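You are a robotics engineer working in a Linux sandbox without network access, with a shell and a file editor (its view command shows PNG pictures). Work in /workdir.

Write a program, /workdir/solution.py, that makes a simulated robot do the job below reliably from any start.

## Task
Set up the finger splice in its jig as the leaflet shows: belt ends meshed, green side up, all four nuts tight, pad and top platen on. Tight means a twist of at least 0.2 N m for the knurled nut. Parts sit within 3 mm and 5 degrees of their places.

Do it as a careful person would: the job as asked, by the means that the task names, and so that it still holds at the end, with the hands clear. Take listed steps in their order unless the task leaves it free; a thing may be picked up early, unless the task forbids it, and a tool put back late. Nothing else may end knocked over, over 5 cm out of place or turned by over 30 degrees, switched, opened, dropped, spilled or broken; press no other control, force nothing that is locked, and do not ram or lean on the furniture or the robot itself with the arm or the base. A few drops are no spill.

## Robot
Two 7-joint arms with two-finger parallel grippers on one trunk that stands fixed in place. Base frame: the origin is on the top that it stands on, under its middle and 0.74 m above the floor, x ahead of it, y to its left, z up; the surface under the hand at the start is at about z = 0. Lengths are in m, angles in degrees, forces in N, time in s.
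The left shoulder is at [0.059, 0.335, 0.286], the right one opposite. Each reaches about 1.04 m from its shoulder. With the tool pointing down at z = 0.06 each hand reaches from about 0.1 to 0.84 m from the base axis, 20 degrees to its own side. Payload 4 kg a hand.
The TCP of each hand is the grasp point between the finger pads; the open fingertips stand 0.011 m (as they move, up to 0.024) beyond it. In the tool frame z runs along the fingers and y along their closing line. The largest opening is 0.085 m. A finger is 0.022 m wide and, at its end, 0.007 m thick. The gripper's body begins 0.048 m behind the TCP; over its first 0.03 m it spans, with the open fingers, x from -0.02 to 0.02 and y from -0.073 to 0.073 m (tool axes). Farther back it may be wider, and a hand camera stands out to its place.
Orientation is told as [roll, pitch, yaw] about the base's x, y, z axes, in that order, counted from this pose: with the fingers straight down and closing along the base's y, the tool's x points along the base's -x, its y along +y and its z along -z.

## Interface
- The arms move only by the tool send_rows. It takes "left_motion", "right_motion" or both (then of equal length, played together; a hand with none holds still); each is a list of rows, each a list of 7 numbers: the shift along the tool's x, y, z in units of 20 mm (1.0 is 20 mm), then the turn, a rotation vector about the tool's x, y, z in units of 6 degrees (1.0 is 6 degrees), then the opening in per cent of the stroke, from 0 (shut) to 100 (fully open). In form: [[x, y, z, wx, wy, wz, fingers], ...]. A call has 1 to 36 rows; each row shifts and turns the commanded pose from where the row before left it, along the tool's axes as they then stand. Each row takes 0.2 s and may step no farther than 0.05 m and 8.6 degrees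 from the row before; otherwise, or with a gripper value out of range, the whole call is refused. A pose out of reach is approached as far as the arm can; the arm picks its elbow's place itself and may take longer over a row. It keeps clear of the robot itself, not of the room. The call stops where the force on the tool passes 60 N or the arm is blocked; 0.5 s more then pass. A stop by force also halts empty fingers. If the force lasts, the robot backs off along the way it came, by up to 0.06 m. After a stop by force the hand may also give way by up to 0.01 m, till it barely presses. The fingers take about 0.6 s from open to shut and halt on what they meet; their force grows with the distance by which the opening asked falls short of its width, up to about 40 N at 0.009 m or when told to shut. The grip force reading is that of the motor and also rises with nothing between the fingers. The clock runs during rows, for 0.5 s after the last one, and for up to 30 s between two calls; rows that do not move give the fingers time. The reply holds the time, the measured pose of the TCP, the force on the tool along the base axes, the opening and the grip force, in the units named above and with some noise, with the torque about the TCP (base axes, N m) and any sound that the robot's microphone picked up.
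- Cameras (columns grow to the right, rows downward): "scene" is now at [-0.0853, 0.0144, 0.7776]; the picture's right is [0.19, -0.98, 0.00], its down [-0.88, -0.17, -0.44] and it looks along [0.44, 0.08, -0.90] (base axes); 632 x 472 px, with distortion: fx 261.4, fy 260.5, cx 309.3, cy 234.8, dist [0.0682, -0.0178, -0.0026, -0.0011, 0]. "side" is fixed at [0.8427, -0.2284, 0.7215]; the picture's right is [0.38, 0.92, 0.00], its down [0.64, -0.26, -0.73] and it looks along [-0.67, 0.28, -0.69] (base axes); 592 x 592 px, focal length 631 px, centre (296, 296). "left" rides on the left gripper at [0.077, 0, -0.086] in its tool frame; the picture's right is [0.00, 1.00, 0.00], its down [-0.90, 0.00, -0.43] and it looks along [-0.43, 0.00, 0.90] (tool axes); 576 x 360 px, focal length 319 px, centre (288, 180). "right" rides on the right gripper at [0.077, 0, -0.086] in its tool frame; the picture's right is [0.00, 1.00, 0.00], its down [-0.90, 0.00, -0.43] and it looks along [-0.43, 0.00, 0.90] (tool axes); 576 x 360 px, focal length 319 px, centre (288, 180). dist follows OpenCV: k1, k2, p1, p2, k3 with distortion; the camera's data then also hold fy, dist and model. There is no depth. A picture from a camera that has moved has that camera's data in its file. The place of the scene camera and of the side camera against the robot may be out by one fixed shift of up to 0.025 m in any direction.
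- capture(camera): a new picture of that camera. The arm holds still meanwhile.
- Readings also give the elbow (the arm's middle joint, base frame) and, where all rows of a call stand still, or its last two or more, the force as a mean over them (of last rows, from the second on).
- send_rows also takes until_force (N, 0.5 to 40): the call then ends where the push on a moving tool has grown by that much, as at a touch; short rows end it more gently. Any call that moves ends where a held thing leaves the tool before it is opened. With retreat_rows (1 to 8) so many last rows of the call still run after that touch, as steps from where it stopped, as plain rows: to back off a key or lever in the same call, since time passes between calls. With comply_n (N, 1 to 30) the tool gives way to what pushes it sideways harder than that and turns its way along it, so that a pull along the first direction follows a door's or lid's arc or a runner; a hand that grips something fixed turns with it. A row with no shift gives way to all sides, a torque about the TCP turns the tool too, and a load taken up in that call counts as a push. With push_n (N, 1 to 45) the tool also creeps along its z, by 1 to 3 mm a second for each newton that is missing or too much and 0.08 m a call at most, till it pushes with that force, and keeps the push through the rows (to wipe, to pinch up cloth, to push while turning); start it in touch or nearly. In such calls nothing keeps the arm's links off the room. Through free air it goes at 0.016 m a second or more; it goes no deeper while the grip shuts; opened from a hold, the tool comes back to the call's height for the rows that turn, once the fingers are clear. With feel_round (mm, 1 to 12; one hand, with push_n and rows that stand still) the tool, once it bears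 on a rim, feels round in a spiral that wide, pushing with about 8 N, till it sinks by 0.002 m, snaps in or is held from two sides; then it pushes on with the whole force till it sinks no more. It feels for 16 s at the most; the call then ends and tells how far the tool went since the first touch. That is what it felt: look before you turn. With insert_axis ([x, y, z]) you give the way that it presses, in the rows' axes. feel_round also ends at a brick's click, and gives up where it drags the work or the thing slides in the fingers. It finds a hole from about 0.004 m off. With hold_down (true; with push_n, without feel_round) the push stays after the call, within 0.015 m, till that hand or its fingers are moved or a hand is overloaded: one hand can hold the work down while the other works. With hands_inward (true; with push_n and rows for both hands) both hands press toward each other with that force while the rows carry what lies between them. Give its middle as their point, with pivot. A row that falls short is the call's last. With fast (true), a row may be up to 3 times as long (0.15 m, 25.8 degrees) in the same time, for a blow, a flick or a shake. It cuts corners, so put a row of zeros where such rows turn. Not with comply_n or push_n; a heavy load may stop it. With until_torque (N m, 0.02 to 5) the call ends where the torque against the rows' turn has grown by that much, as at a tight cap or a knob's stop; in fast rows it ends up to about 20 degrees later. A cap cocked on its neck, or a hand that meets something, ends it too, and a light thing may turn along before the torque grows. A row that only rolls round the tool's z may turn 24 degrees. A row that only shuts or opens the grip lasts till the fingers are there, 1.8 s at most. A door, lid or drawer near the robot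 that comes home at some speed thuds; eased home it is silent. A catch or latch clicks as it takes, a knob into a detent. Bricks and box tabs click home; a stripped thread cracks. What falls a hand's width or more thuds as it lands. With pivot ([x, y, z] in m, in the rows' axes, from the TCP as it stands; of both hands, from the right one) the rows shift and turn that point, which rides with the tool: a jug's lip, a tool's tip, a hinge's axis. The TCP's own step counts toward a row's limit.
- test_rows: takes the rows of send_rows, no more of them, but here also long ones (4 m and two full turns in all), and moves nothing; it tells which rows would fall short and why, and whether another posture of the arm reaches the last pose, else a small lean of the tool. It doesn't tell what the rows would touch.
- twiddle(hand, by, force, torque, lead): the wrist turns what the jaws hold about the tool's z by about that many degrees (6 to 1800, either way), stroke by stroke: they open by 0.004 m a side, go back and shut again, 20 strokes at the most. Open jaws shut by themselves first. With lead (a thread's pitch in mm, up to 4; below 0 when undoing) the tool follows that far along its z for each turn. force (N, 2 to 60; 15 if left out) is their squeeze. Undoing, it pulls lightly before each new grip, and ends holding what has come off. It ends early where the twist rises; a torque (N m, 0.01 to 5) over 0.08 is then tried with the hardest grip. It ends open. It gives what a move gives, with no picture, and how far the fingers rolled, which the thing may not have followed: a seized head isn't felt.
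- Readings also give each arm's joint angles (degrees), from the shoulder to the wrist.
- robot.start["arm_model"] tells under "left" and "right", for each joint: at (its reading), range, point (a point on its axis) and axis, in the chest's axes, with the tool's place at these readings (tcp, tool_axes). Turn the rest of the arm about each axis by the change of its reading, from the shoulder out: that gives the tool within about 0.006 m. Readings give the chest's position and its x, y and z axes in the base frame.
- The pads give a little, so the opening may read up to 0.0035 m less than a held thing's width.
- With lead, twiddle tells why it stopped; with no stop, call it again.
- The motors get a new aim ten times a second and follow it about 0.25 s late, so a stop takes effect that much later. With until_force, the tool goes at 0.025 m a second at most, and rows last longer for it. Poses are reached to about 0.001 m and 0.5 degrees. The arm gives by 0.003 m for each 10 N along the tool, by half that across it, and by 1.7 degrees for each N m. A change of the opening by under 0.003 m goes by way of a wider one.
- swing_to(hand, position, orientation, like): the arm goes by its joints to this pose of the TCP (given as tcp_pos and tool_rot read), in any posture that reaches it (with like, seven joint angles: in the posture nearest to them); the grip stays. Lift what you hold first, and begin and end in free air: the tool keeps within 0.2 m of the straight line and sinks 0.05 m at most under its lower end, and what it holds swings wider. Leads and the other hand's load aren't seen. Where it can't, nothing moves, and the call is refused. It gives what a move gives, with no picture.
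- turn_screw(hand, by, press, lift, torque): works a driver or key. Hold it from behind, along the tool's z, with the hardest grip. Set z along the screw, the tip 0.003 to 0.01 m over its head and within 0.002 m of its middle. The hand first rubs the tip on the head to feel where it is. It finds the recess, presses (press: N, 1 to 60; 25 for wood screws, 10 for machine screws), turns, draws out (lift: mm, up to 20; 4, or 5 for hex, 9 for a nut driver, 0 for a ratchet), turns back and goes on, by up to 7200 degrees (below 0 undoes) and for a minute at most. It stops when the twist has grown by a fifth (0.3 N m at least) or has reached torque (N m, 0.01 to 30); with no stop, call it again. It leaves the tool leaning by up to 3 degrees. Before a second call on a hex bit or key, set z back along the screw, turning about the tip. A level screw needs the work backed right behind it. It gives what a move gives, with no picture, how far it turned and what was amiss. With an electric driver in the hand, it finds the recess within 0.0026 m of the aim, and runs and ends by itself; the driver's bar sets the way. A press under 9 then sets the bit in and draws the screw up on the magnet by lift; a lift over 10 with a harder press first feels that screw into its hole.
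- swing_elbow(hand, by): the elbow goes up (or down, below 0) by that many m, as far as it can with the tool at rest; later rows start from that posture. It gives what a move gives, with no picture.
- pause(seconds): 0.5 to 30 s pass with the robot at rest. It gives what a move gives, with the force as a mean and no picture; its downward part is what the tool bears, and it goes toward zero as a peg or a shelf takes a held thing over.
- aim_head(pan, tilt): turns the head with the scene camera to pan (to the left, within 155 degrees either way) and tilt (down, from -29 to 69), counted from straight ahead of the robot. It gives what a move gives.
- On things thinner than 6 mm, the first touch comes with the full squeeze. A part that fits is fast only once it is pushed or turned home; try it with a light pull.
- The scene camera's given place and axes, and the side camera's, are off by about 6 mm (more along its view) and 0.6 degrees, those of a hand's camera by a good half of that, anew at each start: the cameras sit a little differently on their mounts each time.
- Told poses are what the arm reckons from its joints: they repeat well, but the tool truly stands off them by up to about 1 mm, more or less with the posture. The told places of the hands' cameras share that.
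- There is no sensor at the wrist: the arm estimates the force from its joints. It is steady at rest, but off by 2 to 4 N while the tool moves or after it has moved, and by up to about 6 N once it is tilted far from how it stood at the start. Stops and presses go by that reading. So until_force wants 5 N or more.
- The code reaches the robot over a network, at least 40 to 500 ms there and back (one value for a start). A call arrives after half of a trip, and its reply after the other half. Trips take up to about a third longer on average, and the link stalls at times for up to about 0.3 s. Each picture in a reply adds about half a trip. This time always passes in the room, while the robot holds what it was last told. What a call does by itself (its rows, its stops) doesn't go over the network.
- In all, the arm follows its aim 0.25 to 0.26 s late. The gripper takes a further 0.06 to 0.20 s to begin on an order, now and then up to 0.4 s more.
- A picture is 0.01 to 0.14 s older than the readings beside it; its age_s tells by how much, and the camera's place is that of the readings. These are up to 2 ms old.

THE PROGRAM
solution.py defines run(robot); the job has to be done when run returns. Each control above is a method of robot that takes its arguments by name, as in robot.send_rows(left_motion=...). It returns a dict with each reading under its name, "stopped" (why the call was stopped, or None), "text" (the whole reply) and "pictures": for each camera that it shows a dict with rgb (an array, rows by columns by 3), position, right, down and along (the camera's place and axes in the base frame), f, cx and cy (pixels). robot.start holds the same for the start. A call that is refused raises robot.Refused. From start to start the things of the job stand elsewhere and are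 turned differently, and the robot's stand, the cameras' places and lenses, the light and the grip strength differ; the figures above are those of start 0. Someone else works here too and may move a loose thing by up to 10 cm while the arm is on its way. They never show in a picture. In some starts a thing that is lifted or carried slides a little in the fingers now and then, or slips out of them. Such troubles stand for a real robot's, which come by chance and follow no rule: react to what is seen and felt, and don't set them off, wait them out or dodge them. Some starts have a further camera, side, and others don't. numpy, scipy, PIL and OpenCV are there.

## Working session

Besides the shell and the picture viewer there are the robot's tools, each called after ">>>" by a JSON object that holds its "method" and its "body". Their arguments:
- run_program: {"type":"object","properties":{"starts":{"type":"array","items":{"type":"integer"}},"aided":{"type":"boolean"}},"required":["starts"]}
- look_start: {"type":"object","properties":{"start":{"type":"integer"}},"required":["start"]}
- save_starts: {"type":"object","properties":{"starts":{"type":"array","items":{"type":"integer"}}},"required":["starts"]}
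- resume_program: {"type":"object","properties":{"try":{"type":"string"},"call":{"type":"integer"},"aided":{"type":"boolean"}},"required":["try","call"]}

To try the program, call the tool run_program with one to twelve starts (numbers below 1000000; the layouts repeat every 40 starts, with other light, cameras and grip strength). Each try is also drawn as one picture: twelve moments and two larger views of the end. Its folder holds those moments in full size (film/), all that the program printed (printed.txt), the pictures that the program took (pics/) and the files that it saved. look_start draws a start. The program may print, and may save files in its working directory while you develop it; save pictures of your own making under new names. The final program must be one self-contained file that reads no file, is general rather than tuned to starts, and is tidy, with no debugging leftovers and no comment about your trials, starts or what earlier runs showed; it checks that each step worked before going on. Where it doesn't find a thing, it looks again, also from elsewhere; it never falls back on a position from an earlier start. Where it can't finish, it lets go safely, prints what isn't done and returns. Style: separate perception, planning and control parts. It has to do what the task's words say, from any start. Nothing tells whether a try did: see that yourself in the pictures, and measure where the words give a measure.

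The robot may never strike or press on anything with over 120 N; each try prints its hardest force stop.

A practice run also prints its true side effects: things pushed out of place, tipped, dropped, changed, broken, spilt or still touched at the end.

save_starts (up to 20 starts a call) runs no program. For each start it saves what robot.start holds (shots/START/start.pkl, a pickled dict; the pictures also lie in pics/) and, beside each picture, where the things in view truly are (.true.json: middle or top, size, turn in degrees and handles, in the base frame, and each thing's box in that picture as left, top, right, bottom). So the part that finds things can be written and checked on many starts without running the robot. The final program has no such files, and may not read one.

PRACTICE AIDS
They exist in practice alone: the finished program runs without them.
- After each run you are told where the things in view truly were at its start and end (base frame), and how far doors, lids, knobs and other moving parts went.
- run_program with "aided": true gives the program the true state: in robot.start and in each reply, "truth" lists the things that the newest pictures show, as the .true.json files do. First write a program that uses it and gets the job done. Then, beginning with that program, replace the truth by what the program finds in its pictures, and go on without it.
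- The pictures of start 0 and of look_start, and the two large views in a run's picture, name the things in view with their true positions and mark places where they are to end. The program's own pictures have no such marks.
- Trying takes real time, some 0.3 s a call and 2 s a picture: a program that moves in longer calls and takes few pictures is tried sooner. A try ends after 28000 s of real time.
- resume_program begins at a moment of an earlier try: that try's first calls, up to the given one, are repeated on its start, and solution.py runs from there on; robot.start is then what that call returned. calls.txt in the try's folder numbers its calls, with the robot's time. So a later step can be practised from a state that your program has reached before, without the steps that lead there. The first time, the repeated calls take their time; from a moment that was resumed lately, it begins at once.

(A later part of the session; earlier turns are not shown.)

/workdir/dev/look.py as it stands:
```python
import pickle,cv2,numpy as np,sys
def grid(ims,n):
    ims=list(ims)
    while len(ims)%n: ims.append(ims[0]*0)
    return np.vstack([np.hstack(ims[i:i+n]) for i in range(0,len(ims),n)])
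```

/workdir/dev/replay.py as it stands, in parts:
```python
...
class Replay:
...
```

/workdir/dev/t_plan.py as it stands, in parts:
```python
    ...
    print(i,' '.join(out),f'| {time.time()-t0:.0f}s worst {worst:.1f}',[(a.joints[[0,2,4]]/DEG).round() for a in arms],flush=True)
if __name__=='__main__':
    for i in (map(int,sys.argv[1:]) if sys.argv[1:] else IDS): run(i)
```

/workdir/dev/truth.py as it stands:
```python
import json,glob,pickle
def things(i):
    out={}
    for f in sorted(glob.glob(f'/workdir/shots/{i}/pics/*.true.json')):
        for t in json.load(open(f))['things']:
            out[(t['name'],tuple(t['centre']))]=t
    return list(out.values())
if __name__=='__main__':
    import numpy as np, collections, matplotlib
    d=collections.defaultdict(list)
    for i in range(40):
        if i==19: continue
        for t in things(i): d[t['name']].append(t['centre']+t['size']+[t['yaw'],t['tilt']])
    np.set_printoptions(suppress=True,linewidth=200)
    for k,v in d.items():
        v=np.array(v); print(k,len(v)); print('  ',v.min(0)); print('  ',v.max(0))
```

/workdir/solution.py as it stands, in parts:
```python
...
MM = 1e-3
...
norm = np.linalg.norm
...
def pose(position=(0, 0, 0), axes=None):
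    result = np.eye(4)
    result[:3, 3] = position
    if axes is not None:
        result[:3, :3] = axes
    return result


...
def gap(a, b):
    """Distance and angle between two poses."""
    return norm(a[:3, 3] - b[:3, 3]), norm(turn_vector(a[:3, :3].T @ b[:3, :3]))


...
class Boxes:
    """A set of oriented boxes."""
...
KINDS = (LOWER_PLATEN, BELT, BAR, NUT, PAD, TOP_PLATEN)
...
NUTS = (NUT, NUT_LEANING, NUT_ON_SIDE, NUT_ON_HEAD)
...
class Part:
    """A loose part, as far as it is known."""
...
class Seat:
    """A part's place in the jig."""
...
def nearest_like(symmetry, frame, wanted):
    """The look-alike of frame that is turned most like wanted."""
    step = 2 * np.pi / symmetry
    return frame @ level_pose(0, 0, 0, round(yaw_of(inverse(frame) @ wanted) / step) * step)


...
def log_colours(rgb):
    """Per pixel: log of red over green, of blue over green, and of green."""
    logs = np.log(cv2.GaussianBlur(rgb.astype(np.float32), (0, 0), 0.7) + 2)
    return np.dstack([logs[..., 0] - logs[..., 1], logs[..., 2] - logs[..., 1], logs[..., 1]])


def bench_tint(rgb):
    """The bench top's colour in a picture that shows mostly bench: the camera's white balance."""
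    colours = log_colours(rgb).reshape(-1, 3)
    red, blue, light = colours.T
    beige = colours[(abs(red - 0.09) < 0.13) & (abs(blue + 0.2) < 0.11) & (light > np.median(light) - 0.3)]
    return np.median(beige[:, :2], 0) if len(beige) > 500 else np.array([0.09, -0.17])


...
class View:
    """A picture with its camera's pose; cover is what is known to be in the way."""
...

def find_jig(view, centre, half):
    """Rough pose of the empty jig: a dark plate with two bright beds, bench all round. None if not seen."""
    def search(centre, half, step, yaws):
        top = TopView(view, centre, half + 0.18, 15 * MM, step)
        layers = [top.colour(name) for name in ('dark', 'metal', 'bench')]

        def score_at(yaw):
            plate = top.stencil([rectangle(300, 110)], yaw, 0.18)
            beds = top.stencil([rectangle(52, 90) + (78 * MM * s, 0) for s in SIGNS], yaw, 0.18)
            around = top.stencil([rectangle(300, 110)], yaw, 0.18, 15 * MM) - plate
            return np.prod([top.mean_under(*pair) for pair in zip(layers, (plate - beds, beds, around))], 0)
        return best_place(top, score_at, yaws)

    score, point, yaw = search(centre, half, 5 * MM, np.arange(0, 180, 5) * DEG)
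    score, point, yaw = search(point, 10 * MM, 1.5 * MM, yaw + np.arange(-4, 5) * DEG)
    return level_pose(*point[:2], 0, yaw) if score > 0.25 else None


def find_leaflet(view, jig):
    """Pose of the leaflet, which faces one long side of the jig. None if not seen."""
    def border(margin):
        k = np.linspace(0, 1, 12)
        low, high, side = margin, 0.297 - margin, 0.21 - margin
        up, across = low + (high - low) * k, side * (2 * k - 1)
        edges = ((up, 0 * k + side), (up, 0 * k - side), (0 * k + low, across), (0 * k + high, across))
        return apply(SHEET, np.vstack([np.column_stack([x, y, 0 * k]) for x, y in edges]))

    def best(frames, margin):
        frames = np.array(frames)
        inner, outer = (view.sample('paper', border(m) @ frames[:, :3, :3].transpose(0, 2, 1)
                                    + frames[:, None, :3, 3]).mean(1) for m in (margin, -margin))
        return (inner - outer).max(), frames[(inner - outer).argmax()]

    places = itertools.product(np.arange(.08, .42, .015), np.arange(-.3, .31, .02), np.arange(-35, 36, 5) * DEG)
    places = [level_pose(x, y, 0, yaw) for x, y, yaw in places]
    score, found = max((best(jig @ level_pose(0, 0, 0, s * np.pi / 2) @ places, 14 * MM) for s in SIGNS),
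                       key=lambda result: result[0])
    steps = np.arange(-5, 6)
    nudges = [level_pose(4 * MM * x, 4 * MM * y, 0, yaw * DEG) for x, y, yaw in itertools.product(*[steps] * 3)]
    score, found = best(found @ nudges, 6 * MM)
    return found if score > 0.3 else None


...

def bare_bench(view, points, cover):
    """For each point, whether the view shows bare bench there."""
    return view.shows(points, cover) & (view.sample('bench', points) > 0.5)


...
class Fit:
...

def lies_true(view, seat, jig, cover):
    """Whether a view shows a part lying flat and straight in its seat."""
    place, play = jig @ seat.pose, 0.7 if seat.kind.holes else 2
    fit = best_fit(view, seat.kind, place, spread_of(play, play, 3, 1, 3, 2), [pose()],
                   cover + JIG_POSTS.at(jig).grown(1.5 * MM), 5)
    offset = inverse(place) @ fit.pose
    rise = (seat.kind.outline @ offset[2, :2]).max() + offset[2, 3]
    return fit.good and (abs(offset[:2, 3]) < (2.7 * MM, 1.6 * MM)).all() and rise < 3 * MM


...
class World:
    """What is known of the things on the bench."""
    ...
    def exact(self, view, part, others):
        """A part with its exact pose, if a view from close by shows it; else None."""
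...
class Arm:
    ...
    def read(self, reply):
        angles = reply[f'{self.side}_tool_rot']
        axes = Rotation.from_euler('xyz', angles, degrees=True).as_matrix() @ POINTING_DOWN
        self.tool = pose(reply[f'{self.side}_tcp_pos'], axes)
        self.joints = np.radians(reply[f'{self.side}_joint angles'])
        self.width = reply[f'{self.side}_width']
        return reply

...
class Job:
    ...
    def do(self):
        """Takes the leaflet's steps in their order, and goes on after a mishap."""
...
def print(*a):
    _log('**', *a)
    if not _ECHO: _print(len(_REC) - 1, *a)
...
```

View /tmp/a.png

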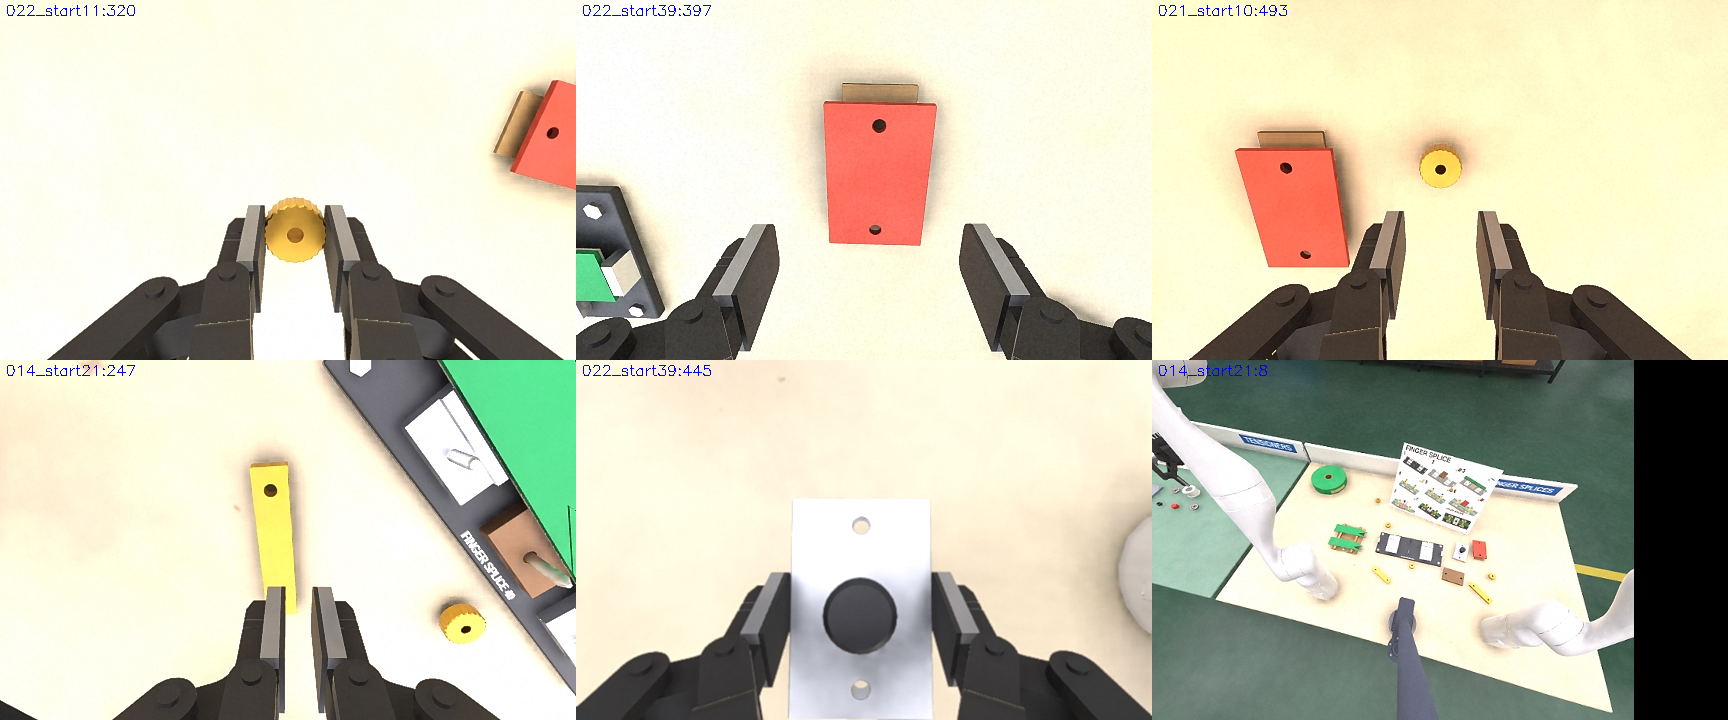

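```bash
cd /workdir/dev; cat > collect.py <<'E'
"""collect.py RUN... : perception calls of recorded tries -> calls_RUN.pkl"""
import sys,pickle,replay,numpy as np,traceback
def plain(x):
    n=type(x).__name__
    if n=='Kind': return ('Kind',x.name,round(float(x.tip),3))
    if n=='Boxes': return ('Boxes',x.centre,x.axes,x.half)
    if n=='Part': return ('Part',plain(x.kind),x.pose.copy(),x.blur)
    if n=='Seat': return ('Seat',plain(x.kind),x.pose)
    if n=='Fit': return ('Fit',x.pose,x.share,x.count)
    if n=='View': return ('View',{k:v for k,v in x.picture.items() if k!='rgb'},x.camera,plain(x.cover))
    if n=='World': return ('World',x.jig,x.leaflet,[s.filled for s in x.seats],[plain(p) for p in x.parts],x.mislaid and plain(x.mislaid))
    if isinstance(x,list): return [plain(y) for y in x]
    return x
for run in sys.argv[1:]:
    G={'__name__':'x'}; exec(compile(open(f'/workdir/runs/{run}/solution.py').read().split('# ---- development only')[0],'sol','exec'),G)
    R=replay.Replay(run); out=[]; depth=[0]
    def hook(owner,name):
        f=owner[name] if isinstance(owner,dict) else getattr(owner,name)
        def g(*a,**k):
            top=not depth[0]; A=[plain(x) for x in a] if top else None; K={q:plain(v) for q,v in k.items()}; depth[0]+=1
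            try: r=f(*a,**k)
            finally: depth[0]-=1
            if top: out.append((R.n,name,A,K,plain(a[0].parts) if name=='note' else plain(r)))
            return r
        if isinstance(owner,dict): owner[name]=g
        else: setattr(owner,name,g)
    for n in('find_jig','find_leaflet','fit_jig','fit_held','lies_true','best_fit','bare_bench'): hook(G,n)
    for n in('note','exact'): hook(G['World'],n)
    try: G['Job'](R).do()
    except (replay.Done,G['Trouble'],G['GivingUp']) as e: print(e)
    print(run,R.n,len(out)); pickle.dump(out,open(f'/workdir/dev/calls_{run}.pkl','wb'))
E
(python3 - 022_start30 022_start38 < collect.py > /tmp/c1.txt 2>&1 &  python3 - 022_start15 022_start36 < collect.py > /tmp/c2.txt 2>&1; wait); cat /tmp/c1.txt /tmp/c2.txt
cat > stress.py <<'E'
"""stress.py RUN VARIANT... : perception calls on changed pictures"""
from lib import *
import collections
VAR=dict(same=(None,0,0,0,0),hot=(300,0,0,0,0),hotter=(330,0,0,0,0),dark=(125,0,0,0,0),red=(215,.32,-.26,0,0),redhot=(260,.25,-.26,0,0),blue=(215,-.1,0,0,0),bluehot=(280,-.05,-.05,0,0),green=(200,-.08,-.3,0,0),pink=(200,.22,-.03,0,0),blur=(None,0,0,1.0,0),grain=(None,0,0,0,5))
KS={(k.name,round(float(k.tip),3)):k for k in KINDS+NUTS}
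def check(run,variant,verbose=True,only=None):
    calls=pickle.load(open(f'calls_{run}.pkl','rb')); level,r,b,blur,grain=VAR[variant]; gains={}; tints={}; rng=np.random.default_rng(0)
    load=lambda p:cv2.imread(p['file'])[:,:,::-1]
    side=lambda p:p['file'].split('_')[-1][:-4]
    pics=collections.defaultdict(list)
    for c in calls:
        for a in c[2]:
            if isinstance(a,tuple) and a[0]=='View' and a[1]['file'] not in [q['file'] for q in pics[side(a[1])]]: pics[side(a[1])].append(a[1])
    for s,ps in pics.items():
        t=bench_tint(load(ps[0])); lv=[]
        for p in ps[::1+len(ps)//12]:
            c=log_colours(load(p)); m=(abs(c[...,:2]-t)<.04).all(2)&(c[...,2]>4)
            if m.sum()>3000: lv.append(np.exp(np.percentile(c[...,2][m],70)))
        g=level/np.percentile(lv,85) if level else 1.
        gains[s]=g*np.exp([r-t[0],0,b-t[1]]) if r or b else g*np.ones(3)
    def changed(p):
        im=load(p).astype(np.float32)*gains[side(p)]
        if blur: im=cv2.GaussianBlur(im,(0,0),blur)
        if grain: im=im+rng.normal(0,grain,im.shape)
        return np.clip(im,0,255).round().astype(np.uint8)
    for s in pics: tints[s]=None if s=='scene' else bench_tint(changed(pics[s][0]))
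    cache={}
    def real(x):
        if isinstance(x,list): return [real(y) for y in x]
        if not(isinstance(x,tuple) and x and isinstance(x[0],str)): return x
        n=x[0]
        if n=='Kind': return KS[x[1:]]
        if n=='Boxes': return Boxes(*x[1:])
        if n=='Part': return Part(real(x[1]),x[2],x[3])
        if n=='Seat': return Seat(real(x[1]),x[2],0)
        if n=='Fit': return Fit(*x[1:])
        if n=='View':
            key=(x[1]['file'],x[2].tobytes())
            if key not in cache: cache.clear(); cache[key]=View(dict(x[1],rgb=changed(x[1])),x[2],tints[side(x[1])],real(x[3]))
            return cache[key]
        if n=='World':
            w=World(); w.jig,w.leaflet=x[1:3]; w.parts=real(x[4]); w.mislaid=real(x[5])
            for s,f in zip(w.seats,x[3]): s.filled=f
            return w
    bad=[]; errs=collections.defaultdict(list); bb=[0,0]
    for n,name,A,K,res in calls:
        if only and n not in only: continue
        A=real(A); K={k:real(v) for k,v in K.items()}; res=real(res)
        got=(getattr(World,name) if name in('note','exact') else globals()[name])(*A,**K)
        if only: check.last=(A,got,res)
        if name=='note':
            got=A[0].parts
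            for p in res:
                m=[q for q in got if q.kind is p.kind and norm(q.middle-p.middle)<(20*MM if p.blur or q.blur else 1.5*MM)]
                near=norm((p.middle-A[2])[:2])<.03
                if (near or A[3]>.5) and(not m or(not p.blur and m[0].blur)): bad.append(f'{n}:note-{p.kind.name[:5]}{"" if not m else "~"}{"" if near else "(far)"}')
            for q in got:
                if not any(q.kind.name==p.kind.name and norm(q.middle-p.middle)<25*MM for p in res): bad.append(f'{n}:note+{q.kind.name[:5]}')
        elif name=='bare_bench': bb[0]+=res.all(); bb[1]+=got.all()
        elif name=='lies_true':
            if res!=got: bad.append(f'{n}:lies({A[1].kind.name[:5]})')
        elif name in('find_jig','find_leaflet'):
            if res is not None and(got is None or gap(got,nearest_like(2,res,got))[0]>12*MM): bad.append(f'{n}:{name}')
        elif name=='exact':
            if res and not got: bad.append(f'{n}:exact({res.kind.name[:5]})')
            elif res: errs[name].append((norm(res.middle-got.middle)/MM,n))
        elif res.good:
            if not got.good or(name=='fit_jig' and K.get('reach')==12 and got.share<=.8<res.share): bad.append(f'{n}:{name}({got.share:.2f})')
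            else: errs[name].append((norm((res.pose-got.pose)[:3,3])/MM,n))
    print(run,variant,'bare',bb[0],bb[1],' '.join(f'{k} {np.median([e[0] for e in v]):.2f}/{max(v)[0]:.2f}@{max(v)[1]}' for k,v in errs.items()),'| BAD',len(bad),' '.join(bad[:22]),flush=True)
if __name__=='__main__' and len(sys.argv)>2:
    for v in sys.argv[2:]: check(sys.argv[1],v)
E
(python3 - 022_start30 same hot hotter dark red redhot blue bluehot green pink blur grain < stress.py > /tmp/s1.txt 2>&1 & python3 - 022_start15 same hot hotter dark red redhot blue bluehot green pink blur grain < stress.py > /tmp/s2.txt 2>&1; wait); cat /tmp/s1.txt /tmp/s2.txt
```

```text
Traceback (most recent call last):
  File "<stdin>", line 15, in <module>
  File "sol", line 1205, in <module>
AttributeError: 'NoneType' object has no attribute '__dict__'. Did you mean: '__dir__'?
Traceback (most recent call last):
  File "<stdin>", line 15, in <module>
  File "sol", line 1205, in <module>
AttributeError: 'NoneType' object has no attribute '__dict__'. Did you mean: '__dir__'?
Traceback (most recent call last):
  File "<stdin>", line 72, in <module>
  File "<stdin>", line 7, in check
FileNotFoundError: [Errno 2] No such file or directory: 'calls_022_start30.pkl'
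Traceback (most recent call last):
  File "<stdin>", line 72, in <module>
  File "<stdin>", line 7, in check
FileNotFoundError: [Errno 2] No such file or directory: 'calls_022_start15.pkl'
```

```bash
cd /workdir/dev; ls; wc -l src/*; cat build.sh; cat src/9_debug.py
```

```text
a.png
b.png
base0.py
base1.py
beltviews.pkl
build.sh
cams.pkl
cams2.pkl
caps.py
cases.txt
col.py
collect.py
edit.py
jigs.pkl
kin0.py
lg.sh
lib.py
lint.py
look.py
m1.png
m2.png
measure.py
mont.py
nutviews.pkl
ov.py
ov2.py
p1.txt
p2.txt
replay.py
resume.py
show.py
sits.pkl
sits2.pkl
src
src_012
src_013
src_014
src_021
stress.py
sweep.py
sweep2.py
t_bar.py
t_beltviews.py
t_bw.py
t_calls.py
t_cam.py
t_cmd.py
t_f.py
t_fit.py
t_g.py
t_g2.py
t_h.py
t_l.py
t_n.py
t_n2.py
t_nut.py
t_pad.py
t_pad2.py
t_plan.py
t_rail.py
t_scene.py
t_sits.py
t_tfc.py
t_true.py
t_why.py
t_wind.py
truth.py
views.py
   177 src/1_geometry.py
   196 src/2_models.py
   714 src/3_perception.py
   448 src/4_planning.py
   147 src/5_control.py
   530 src/6_job.py
   116 src/9_debug.py
  2328 total
#!/bin/bash
# build.sh [final | inject N]
cd /workdir/dev/src
python3 - "$1" "$2" <<'P'
import glob,sys
parts=[open(f).read().rstrip('\n') for f in sorted(glob.glob('[1-6]_*.py'))]
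s='\n\n\n'.join(parts)+'\n'
if sys.argv[1]!='final':
    d=open('9_debug.py').read()
    if sys.argv[1]=='inject': d=d.replace("globals().get('INJECT', 0)",sys.argv[2])
    s+=d
open('/workdir/solution.py','w').write(s); compile(s,'solution.py','exec'); print(len(s.splitlines()),'lines')
P


# ---- development only -------------------------------------------------------------------------------
import pickle as _pickle, time as _time, traceback as _tb, functools as _ft
np.set_printoptions(precision=1, suppress=True, linewidth=220)
_LIMIT = 2000
_REC, _T0, _NOW, _DEPTH = [], _time.time(), [0.0], [0]
def _show(T):
    return np.r_[T[:3, 3] * 1000, turn_vector(T[:3, :3] @ turn(-UP * yaw_of(T)))[:2] / DEG, yaw_of(T) / DEG]
_LINES, _print = [], print
def _log(*a):
    text = ' '.join(map(str, (f'{len(_REC) - 1:3d} {_NOW[0]:5.0f}', ' ' * _DEPTH[0], *a))); _LINES.append(text)
    if _ECHO: _print(text)
_ECHO = globals().get('ECHO', False)
def print(*a):
    _log('**', *a)
    if not _ECHO: _print(len(_REC) - 1, *a)
class _Proxy:
    def __init__(s, robot): s.r = robot; s.Refused = robot.Refused; s.start = robot.start; s.keep('start', {}, robot.start)
    def keep(s, name, k, r):
        if isinstance(r, dict):
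            r = {a: b for a, b in r.items() if a != 'truth'}
            r['pictures'] = {c: {a: b for a, b in p.items() if a != 'rgb'} for c, p in r.get('pictures', {}).items()}
            _NOW[0] = r.get('t', _NOW[0])
        _REC.append((name, k, r))
    def __getattr__(s, name):
        def call(**k):
            if _NOW[0] > _LIMIT: raise SystemError('DEV time limit')
            try: r = getattr(s.r, name)(**k)
            except s.Refused as e:
                s.keep(name, k, str(e)); _log('REFUSED', name, e); raise
            s.keep(name, k, r)
            extra = [l[:170] for l in r['text'].split('\n') if not l.startswith(('left_', 'right_', 'chest', 'head', 't:', 'stops so', 'every row')) and 'joints allow' not in l and 'as far as the arm can: row 1' not in l and 'changed by as much' not in l]
            if extra and name != 'capture': _log('  >', name, extra)
            return r
        return call
def _trace(owner, name, before=None, after=None):
    raw = owner[name] if isinstance(owner, dict) else owner.__dict__[name]
    static = isinstance(raw, staticmethod); f = raw.__func__ if static else raw
    @_ft.wraps(f)
    def g(*a, **k):
        if before: _log(name, *before(*a, **k)); _DEPTH[0] += 1
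        try: r = f(*a, **k)
        finally: _DEPTH[0] -= bool(before)
        if after:
            out = after(r, *a, **k)
            if out is not None: _log(name, '=', *out)
        return r
    if isinstance(owner, dict): owner[name] = g
    else: setattr(owner, name, staticmethod(g) if static else g)
_G = globals()
def _fit(f, e): return (_show(inverse(e) @ f.pose), round(float(f.share), 2), f.count)
_trace(Job, 'work_on', lambda s, seat: ('=====', seat.kind.name, f'real {_time.time() - _T0:.0f}'))
_trace(Job, 'recover', lambda s, seat: ())
_trace(Job, 'park', None, lambda r, s, arm: None)
_trace(Job, 'measure_camera', None, lambda r, s, arm: (arm.side, arm.mount[:3, 3] * 1000, _show(s.world.jig)))
_trace(Job, 'get_bearings', None, lambda r, s: ('shift', s.scene_shift * 1000, 'leaflet', s.world.leaflet is not None and _show(s.world.leaflet)))
_trace(World, 'note', None, lambda r, w, v, c, h: (h, [(p.kind.name[:5] + str(round(p.kind.tip / DEG) or ''), *(int(x * 1000) for x in p.pose[:3, 3]), *([round(p.blur * 1000)] if p.blur else [])) for p in w.parts if h > .25 or norm((p.pose[:3, 3] - c)[:2]) < h * 1.3],))
_trace(Job, 'plan_for', None, lambda p, s, *a: ('none',) if p is None else (p.arm.side, 'seat' if p.seated else 'FETCH', _show(p.part.pose), round(p.part.kind.tip / DEG) or '', 'lean', round(slope_of(p.grip.hold) / DEG), 'play', p.grip.play, 'at', (p.grip.hold[:3, 3] * 1000).round(), 'legs', len(p.approach), (p.arm.joints / DEG).round()))
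_trace(_G, 'fit_held', None, lambda f, v, k, e: _fit(f, e))
_trace(_G, 'fit_jig', None, lambda f, v, e, *a, **k: _fit(f, e))
_trace(_G, 'best_fit', None, lambda f, v, k, e, sp, *a, **kw: _fit(f, e) if _tb.extract_stack()[-3].name in ('lies_true', 'nut_on') else None)
_trace(World, 'exact', None, lambda r, w, v, p, o: None if _tb.extract_stack()[-3].name == 'note' else (r and (_show(inverse(p.pose) @ r.pose), round(r.kind.tip / DEG)),))
_trace(Arm, 'feel', None, lambda r, a, t, *x: (r, (a.tool - t)[:3, 3] * 1000))
_trace(Arm, 'shut', None, lambda r, a, g: (r, a.width))
_trace(Arm, 'swing_to_parked', lambda a: (a.side, (a.joints / DEG).round()))
_trace(Arm, 'twiddle', None, lambda r, a, an, t: (r, round(an / DEG), _show(a.tool)[:3]))
_trace(Job, 'lower', None, lambda r, a, w, s: (r, (a.tool - s)[:3, 3] * 1000))
_trace(Job, 'start_nut', None, lambda r, j, a, s: (r, (a.tool - s)[:3, 3] * 1000))
_trace(Job, 'nut_on', None, lambda r, *a: (r and round(r[1] * 1000, 2),))
_trace(Job, 'wind_back', None, lambda r, j, a, p: ((a.joints / DEG).round(),))
_trace(Job, 'sits', None, lambda r, *a: (r,))
_CTX = {}
_trace(Job, 'get_bearings', None, lambda r, j: _CTX.update(mount={a.side: a.mount for a in j.arms}, tint={a.side: a.tint for a in j.arms}, jig=j.world.jig, leaflet=j.world.leaflet, shift=j.scene_shift))
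_run = run
def run(robot):
    try: _run(_Proxy(robot))
    except Exception: print(_tb.format_exc())
    finally:
        _log(f'END real {_time.time() - _T0:.0f} cpu {_time.process_time():.0f}')
        if type(robot).__name__ != 'Replay':
            if _CTX:
                with open('ctx.pkl', 'wb') as f: _pickle.dump(_CTX, f)
            with open('rec.pkl', 'wb') as f: _pickle.dump(_REC, f)
            with open('log.txt', 'w') as f: f.write('\n'.join(_LINES) + '\n')
# ---- practice drops
_INJECT = globals().get('INJECT', 0)
if _INJECT:
    _S = dict(rng=None, seen=set(), mode=None)
    def _drop(arm, path):
        rows = arm.rows(path, arm.jaws)
        while len(rows) > 34:
            arm.read(arm.robot.send_rows(**{f'{arm.side}_motion': rows[:30]})); rows = rows[30:]
        for row in rows[-2:]: row[6] = min(100., float(100 * (arm.width + 7 * MM) / FULL_OPENING))
        arm.read(arm.robot.send_rows(**{f'{arm.side}_motion': rows + [[0.] * 6 + [rows[-1][6]]]}))
        name, arm.grip, arm.jaws = arm.grip.kind.name, None, 0.0
        arm.read(arm.robot.send_rows(**{f'{arm.side}_motion': [[0.] * 7] * 3}))
        raise Trouble(f'DROP {name}')
    _put_in, _line_up = Job.put_in, Job.line_up
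    def _inject(job, arm, seat, goal):
        if _S['rng'] is None: _S['rng'] = np.random.default_rng(int(abs(job.robot.start['left_tcp_pos'][0]) * 1e4) + _INJECT)
        rng = _S['rng']
        if seat not in _S['seen']:
            _S['seen'].add(seat)
            if rng.random() < (0.35 if seat.kind is NUT else 0.7):
                way = job.planner.space(arm, 2 * MM).carry(arm.joints, arm.tool, arm.grip, [goal])
                if way:
                    path = [arm.tool] + sum(way[1], []); fine = sum((line(a, b, 12 * MM, 4 * DEG) for a, b in zip(path, path[1:])), [])
                    on = [k for k, t in enumerate(fine) if job.world.over_jig(t @ inverse(arm.grip.hold), 25 * MM)]
                    k = rng.choice(on) if rng.random() < 0.7 else rng.integers(len(fine))
                    _log('INJECT', k, len(fine)); _drop(arm, fine[:k + 1])
        return _put_in(job, arm, seat, goal)
    Job.put_in = _inject
    def _no_run_down(job, seat):
        arm = next(a for a in job.arms if not a.parked); arm.rise(max(0.001, 0.1 - arm.tool[2, 3]))
    Job.run_down = _no_run_down
```

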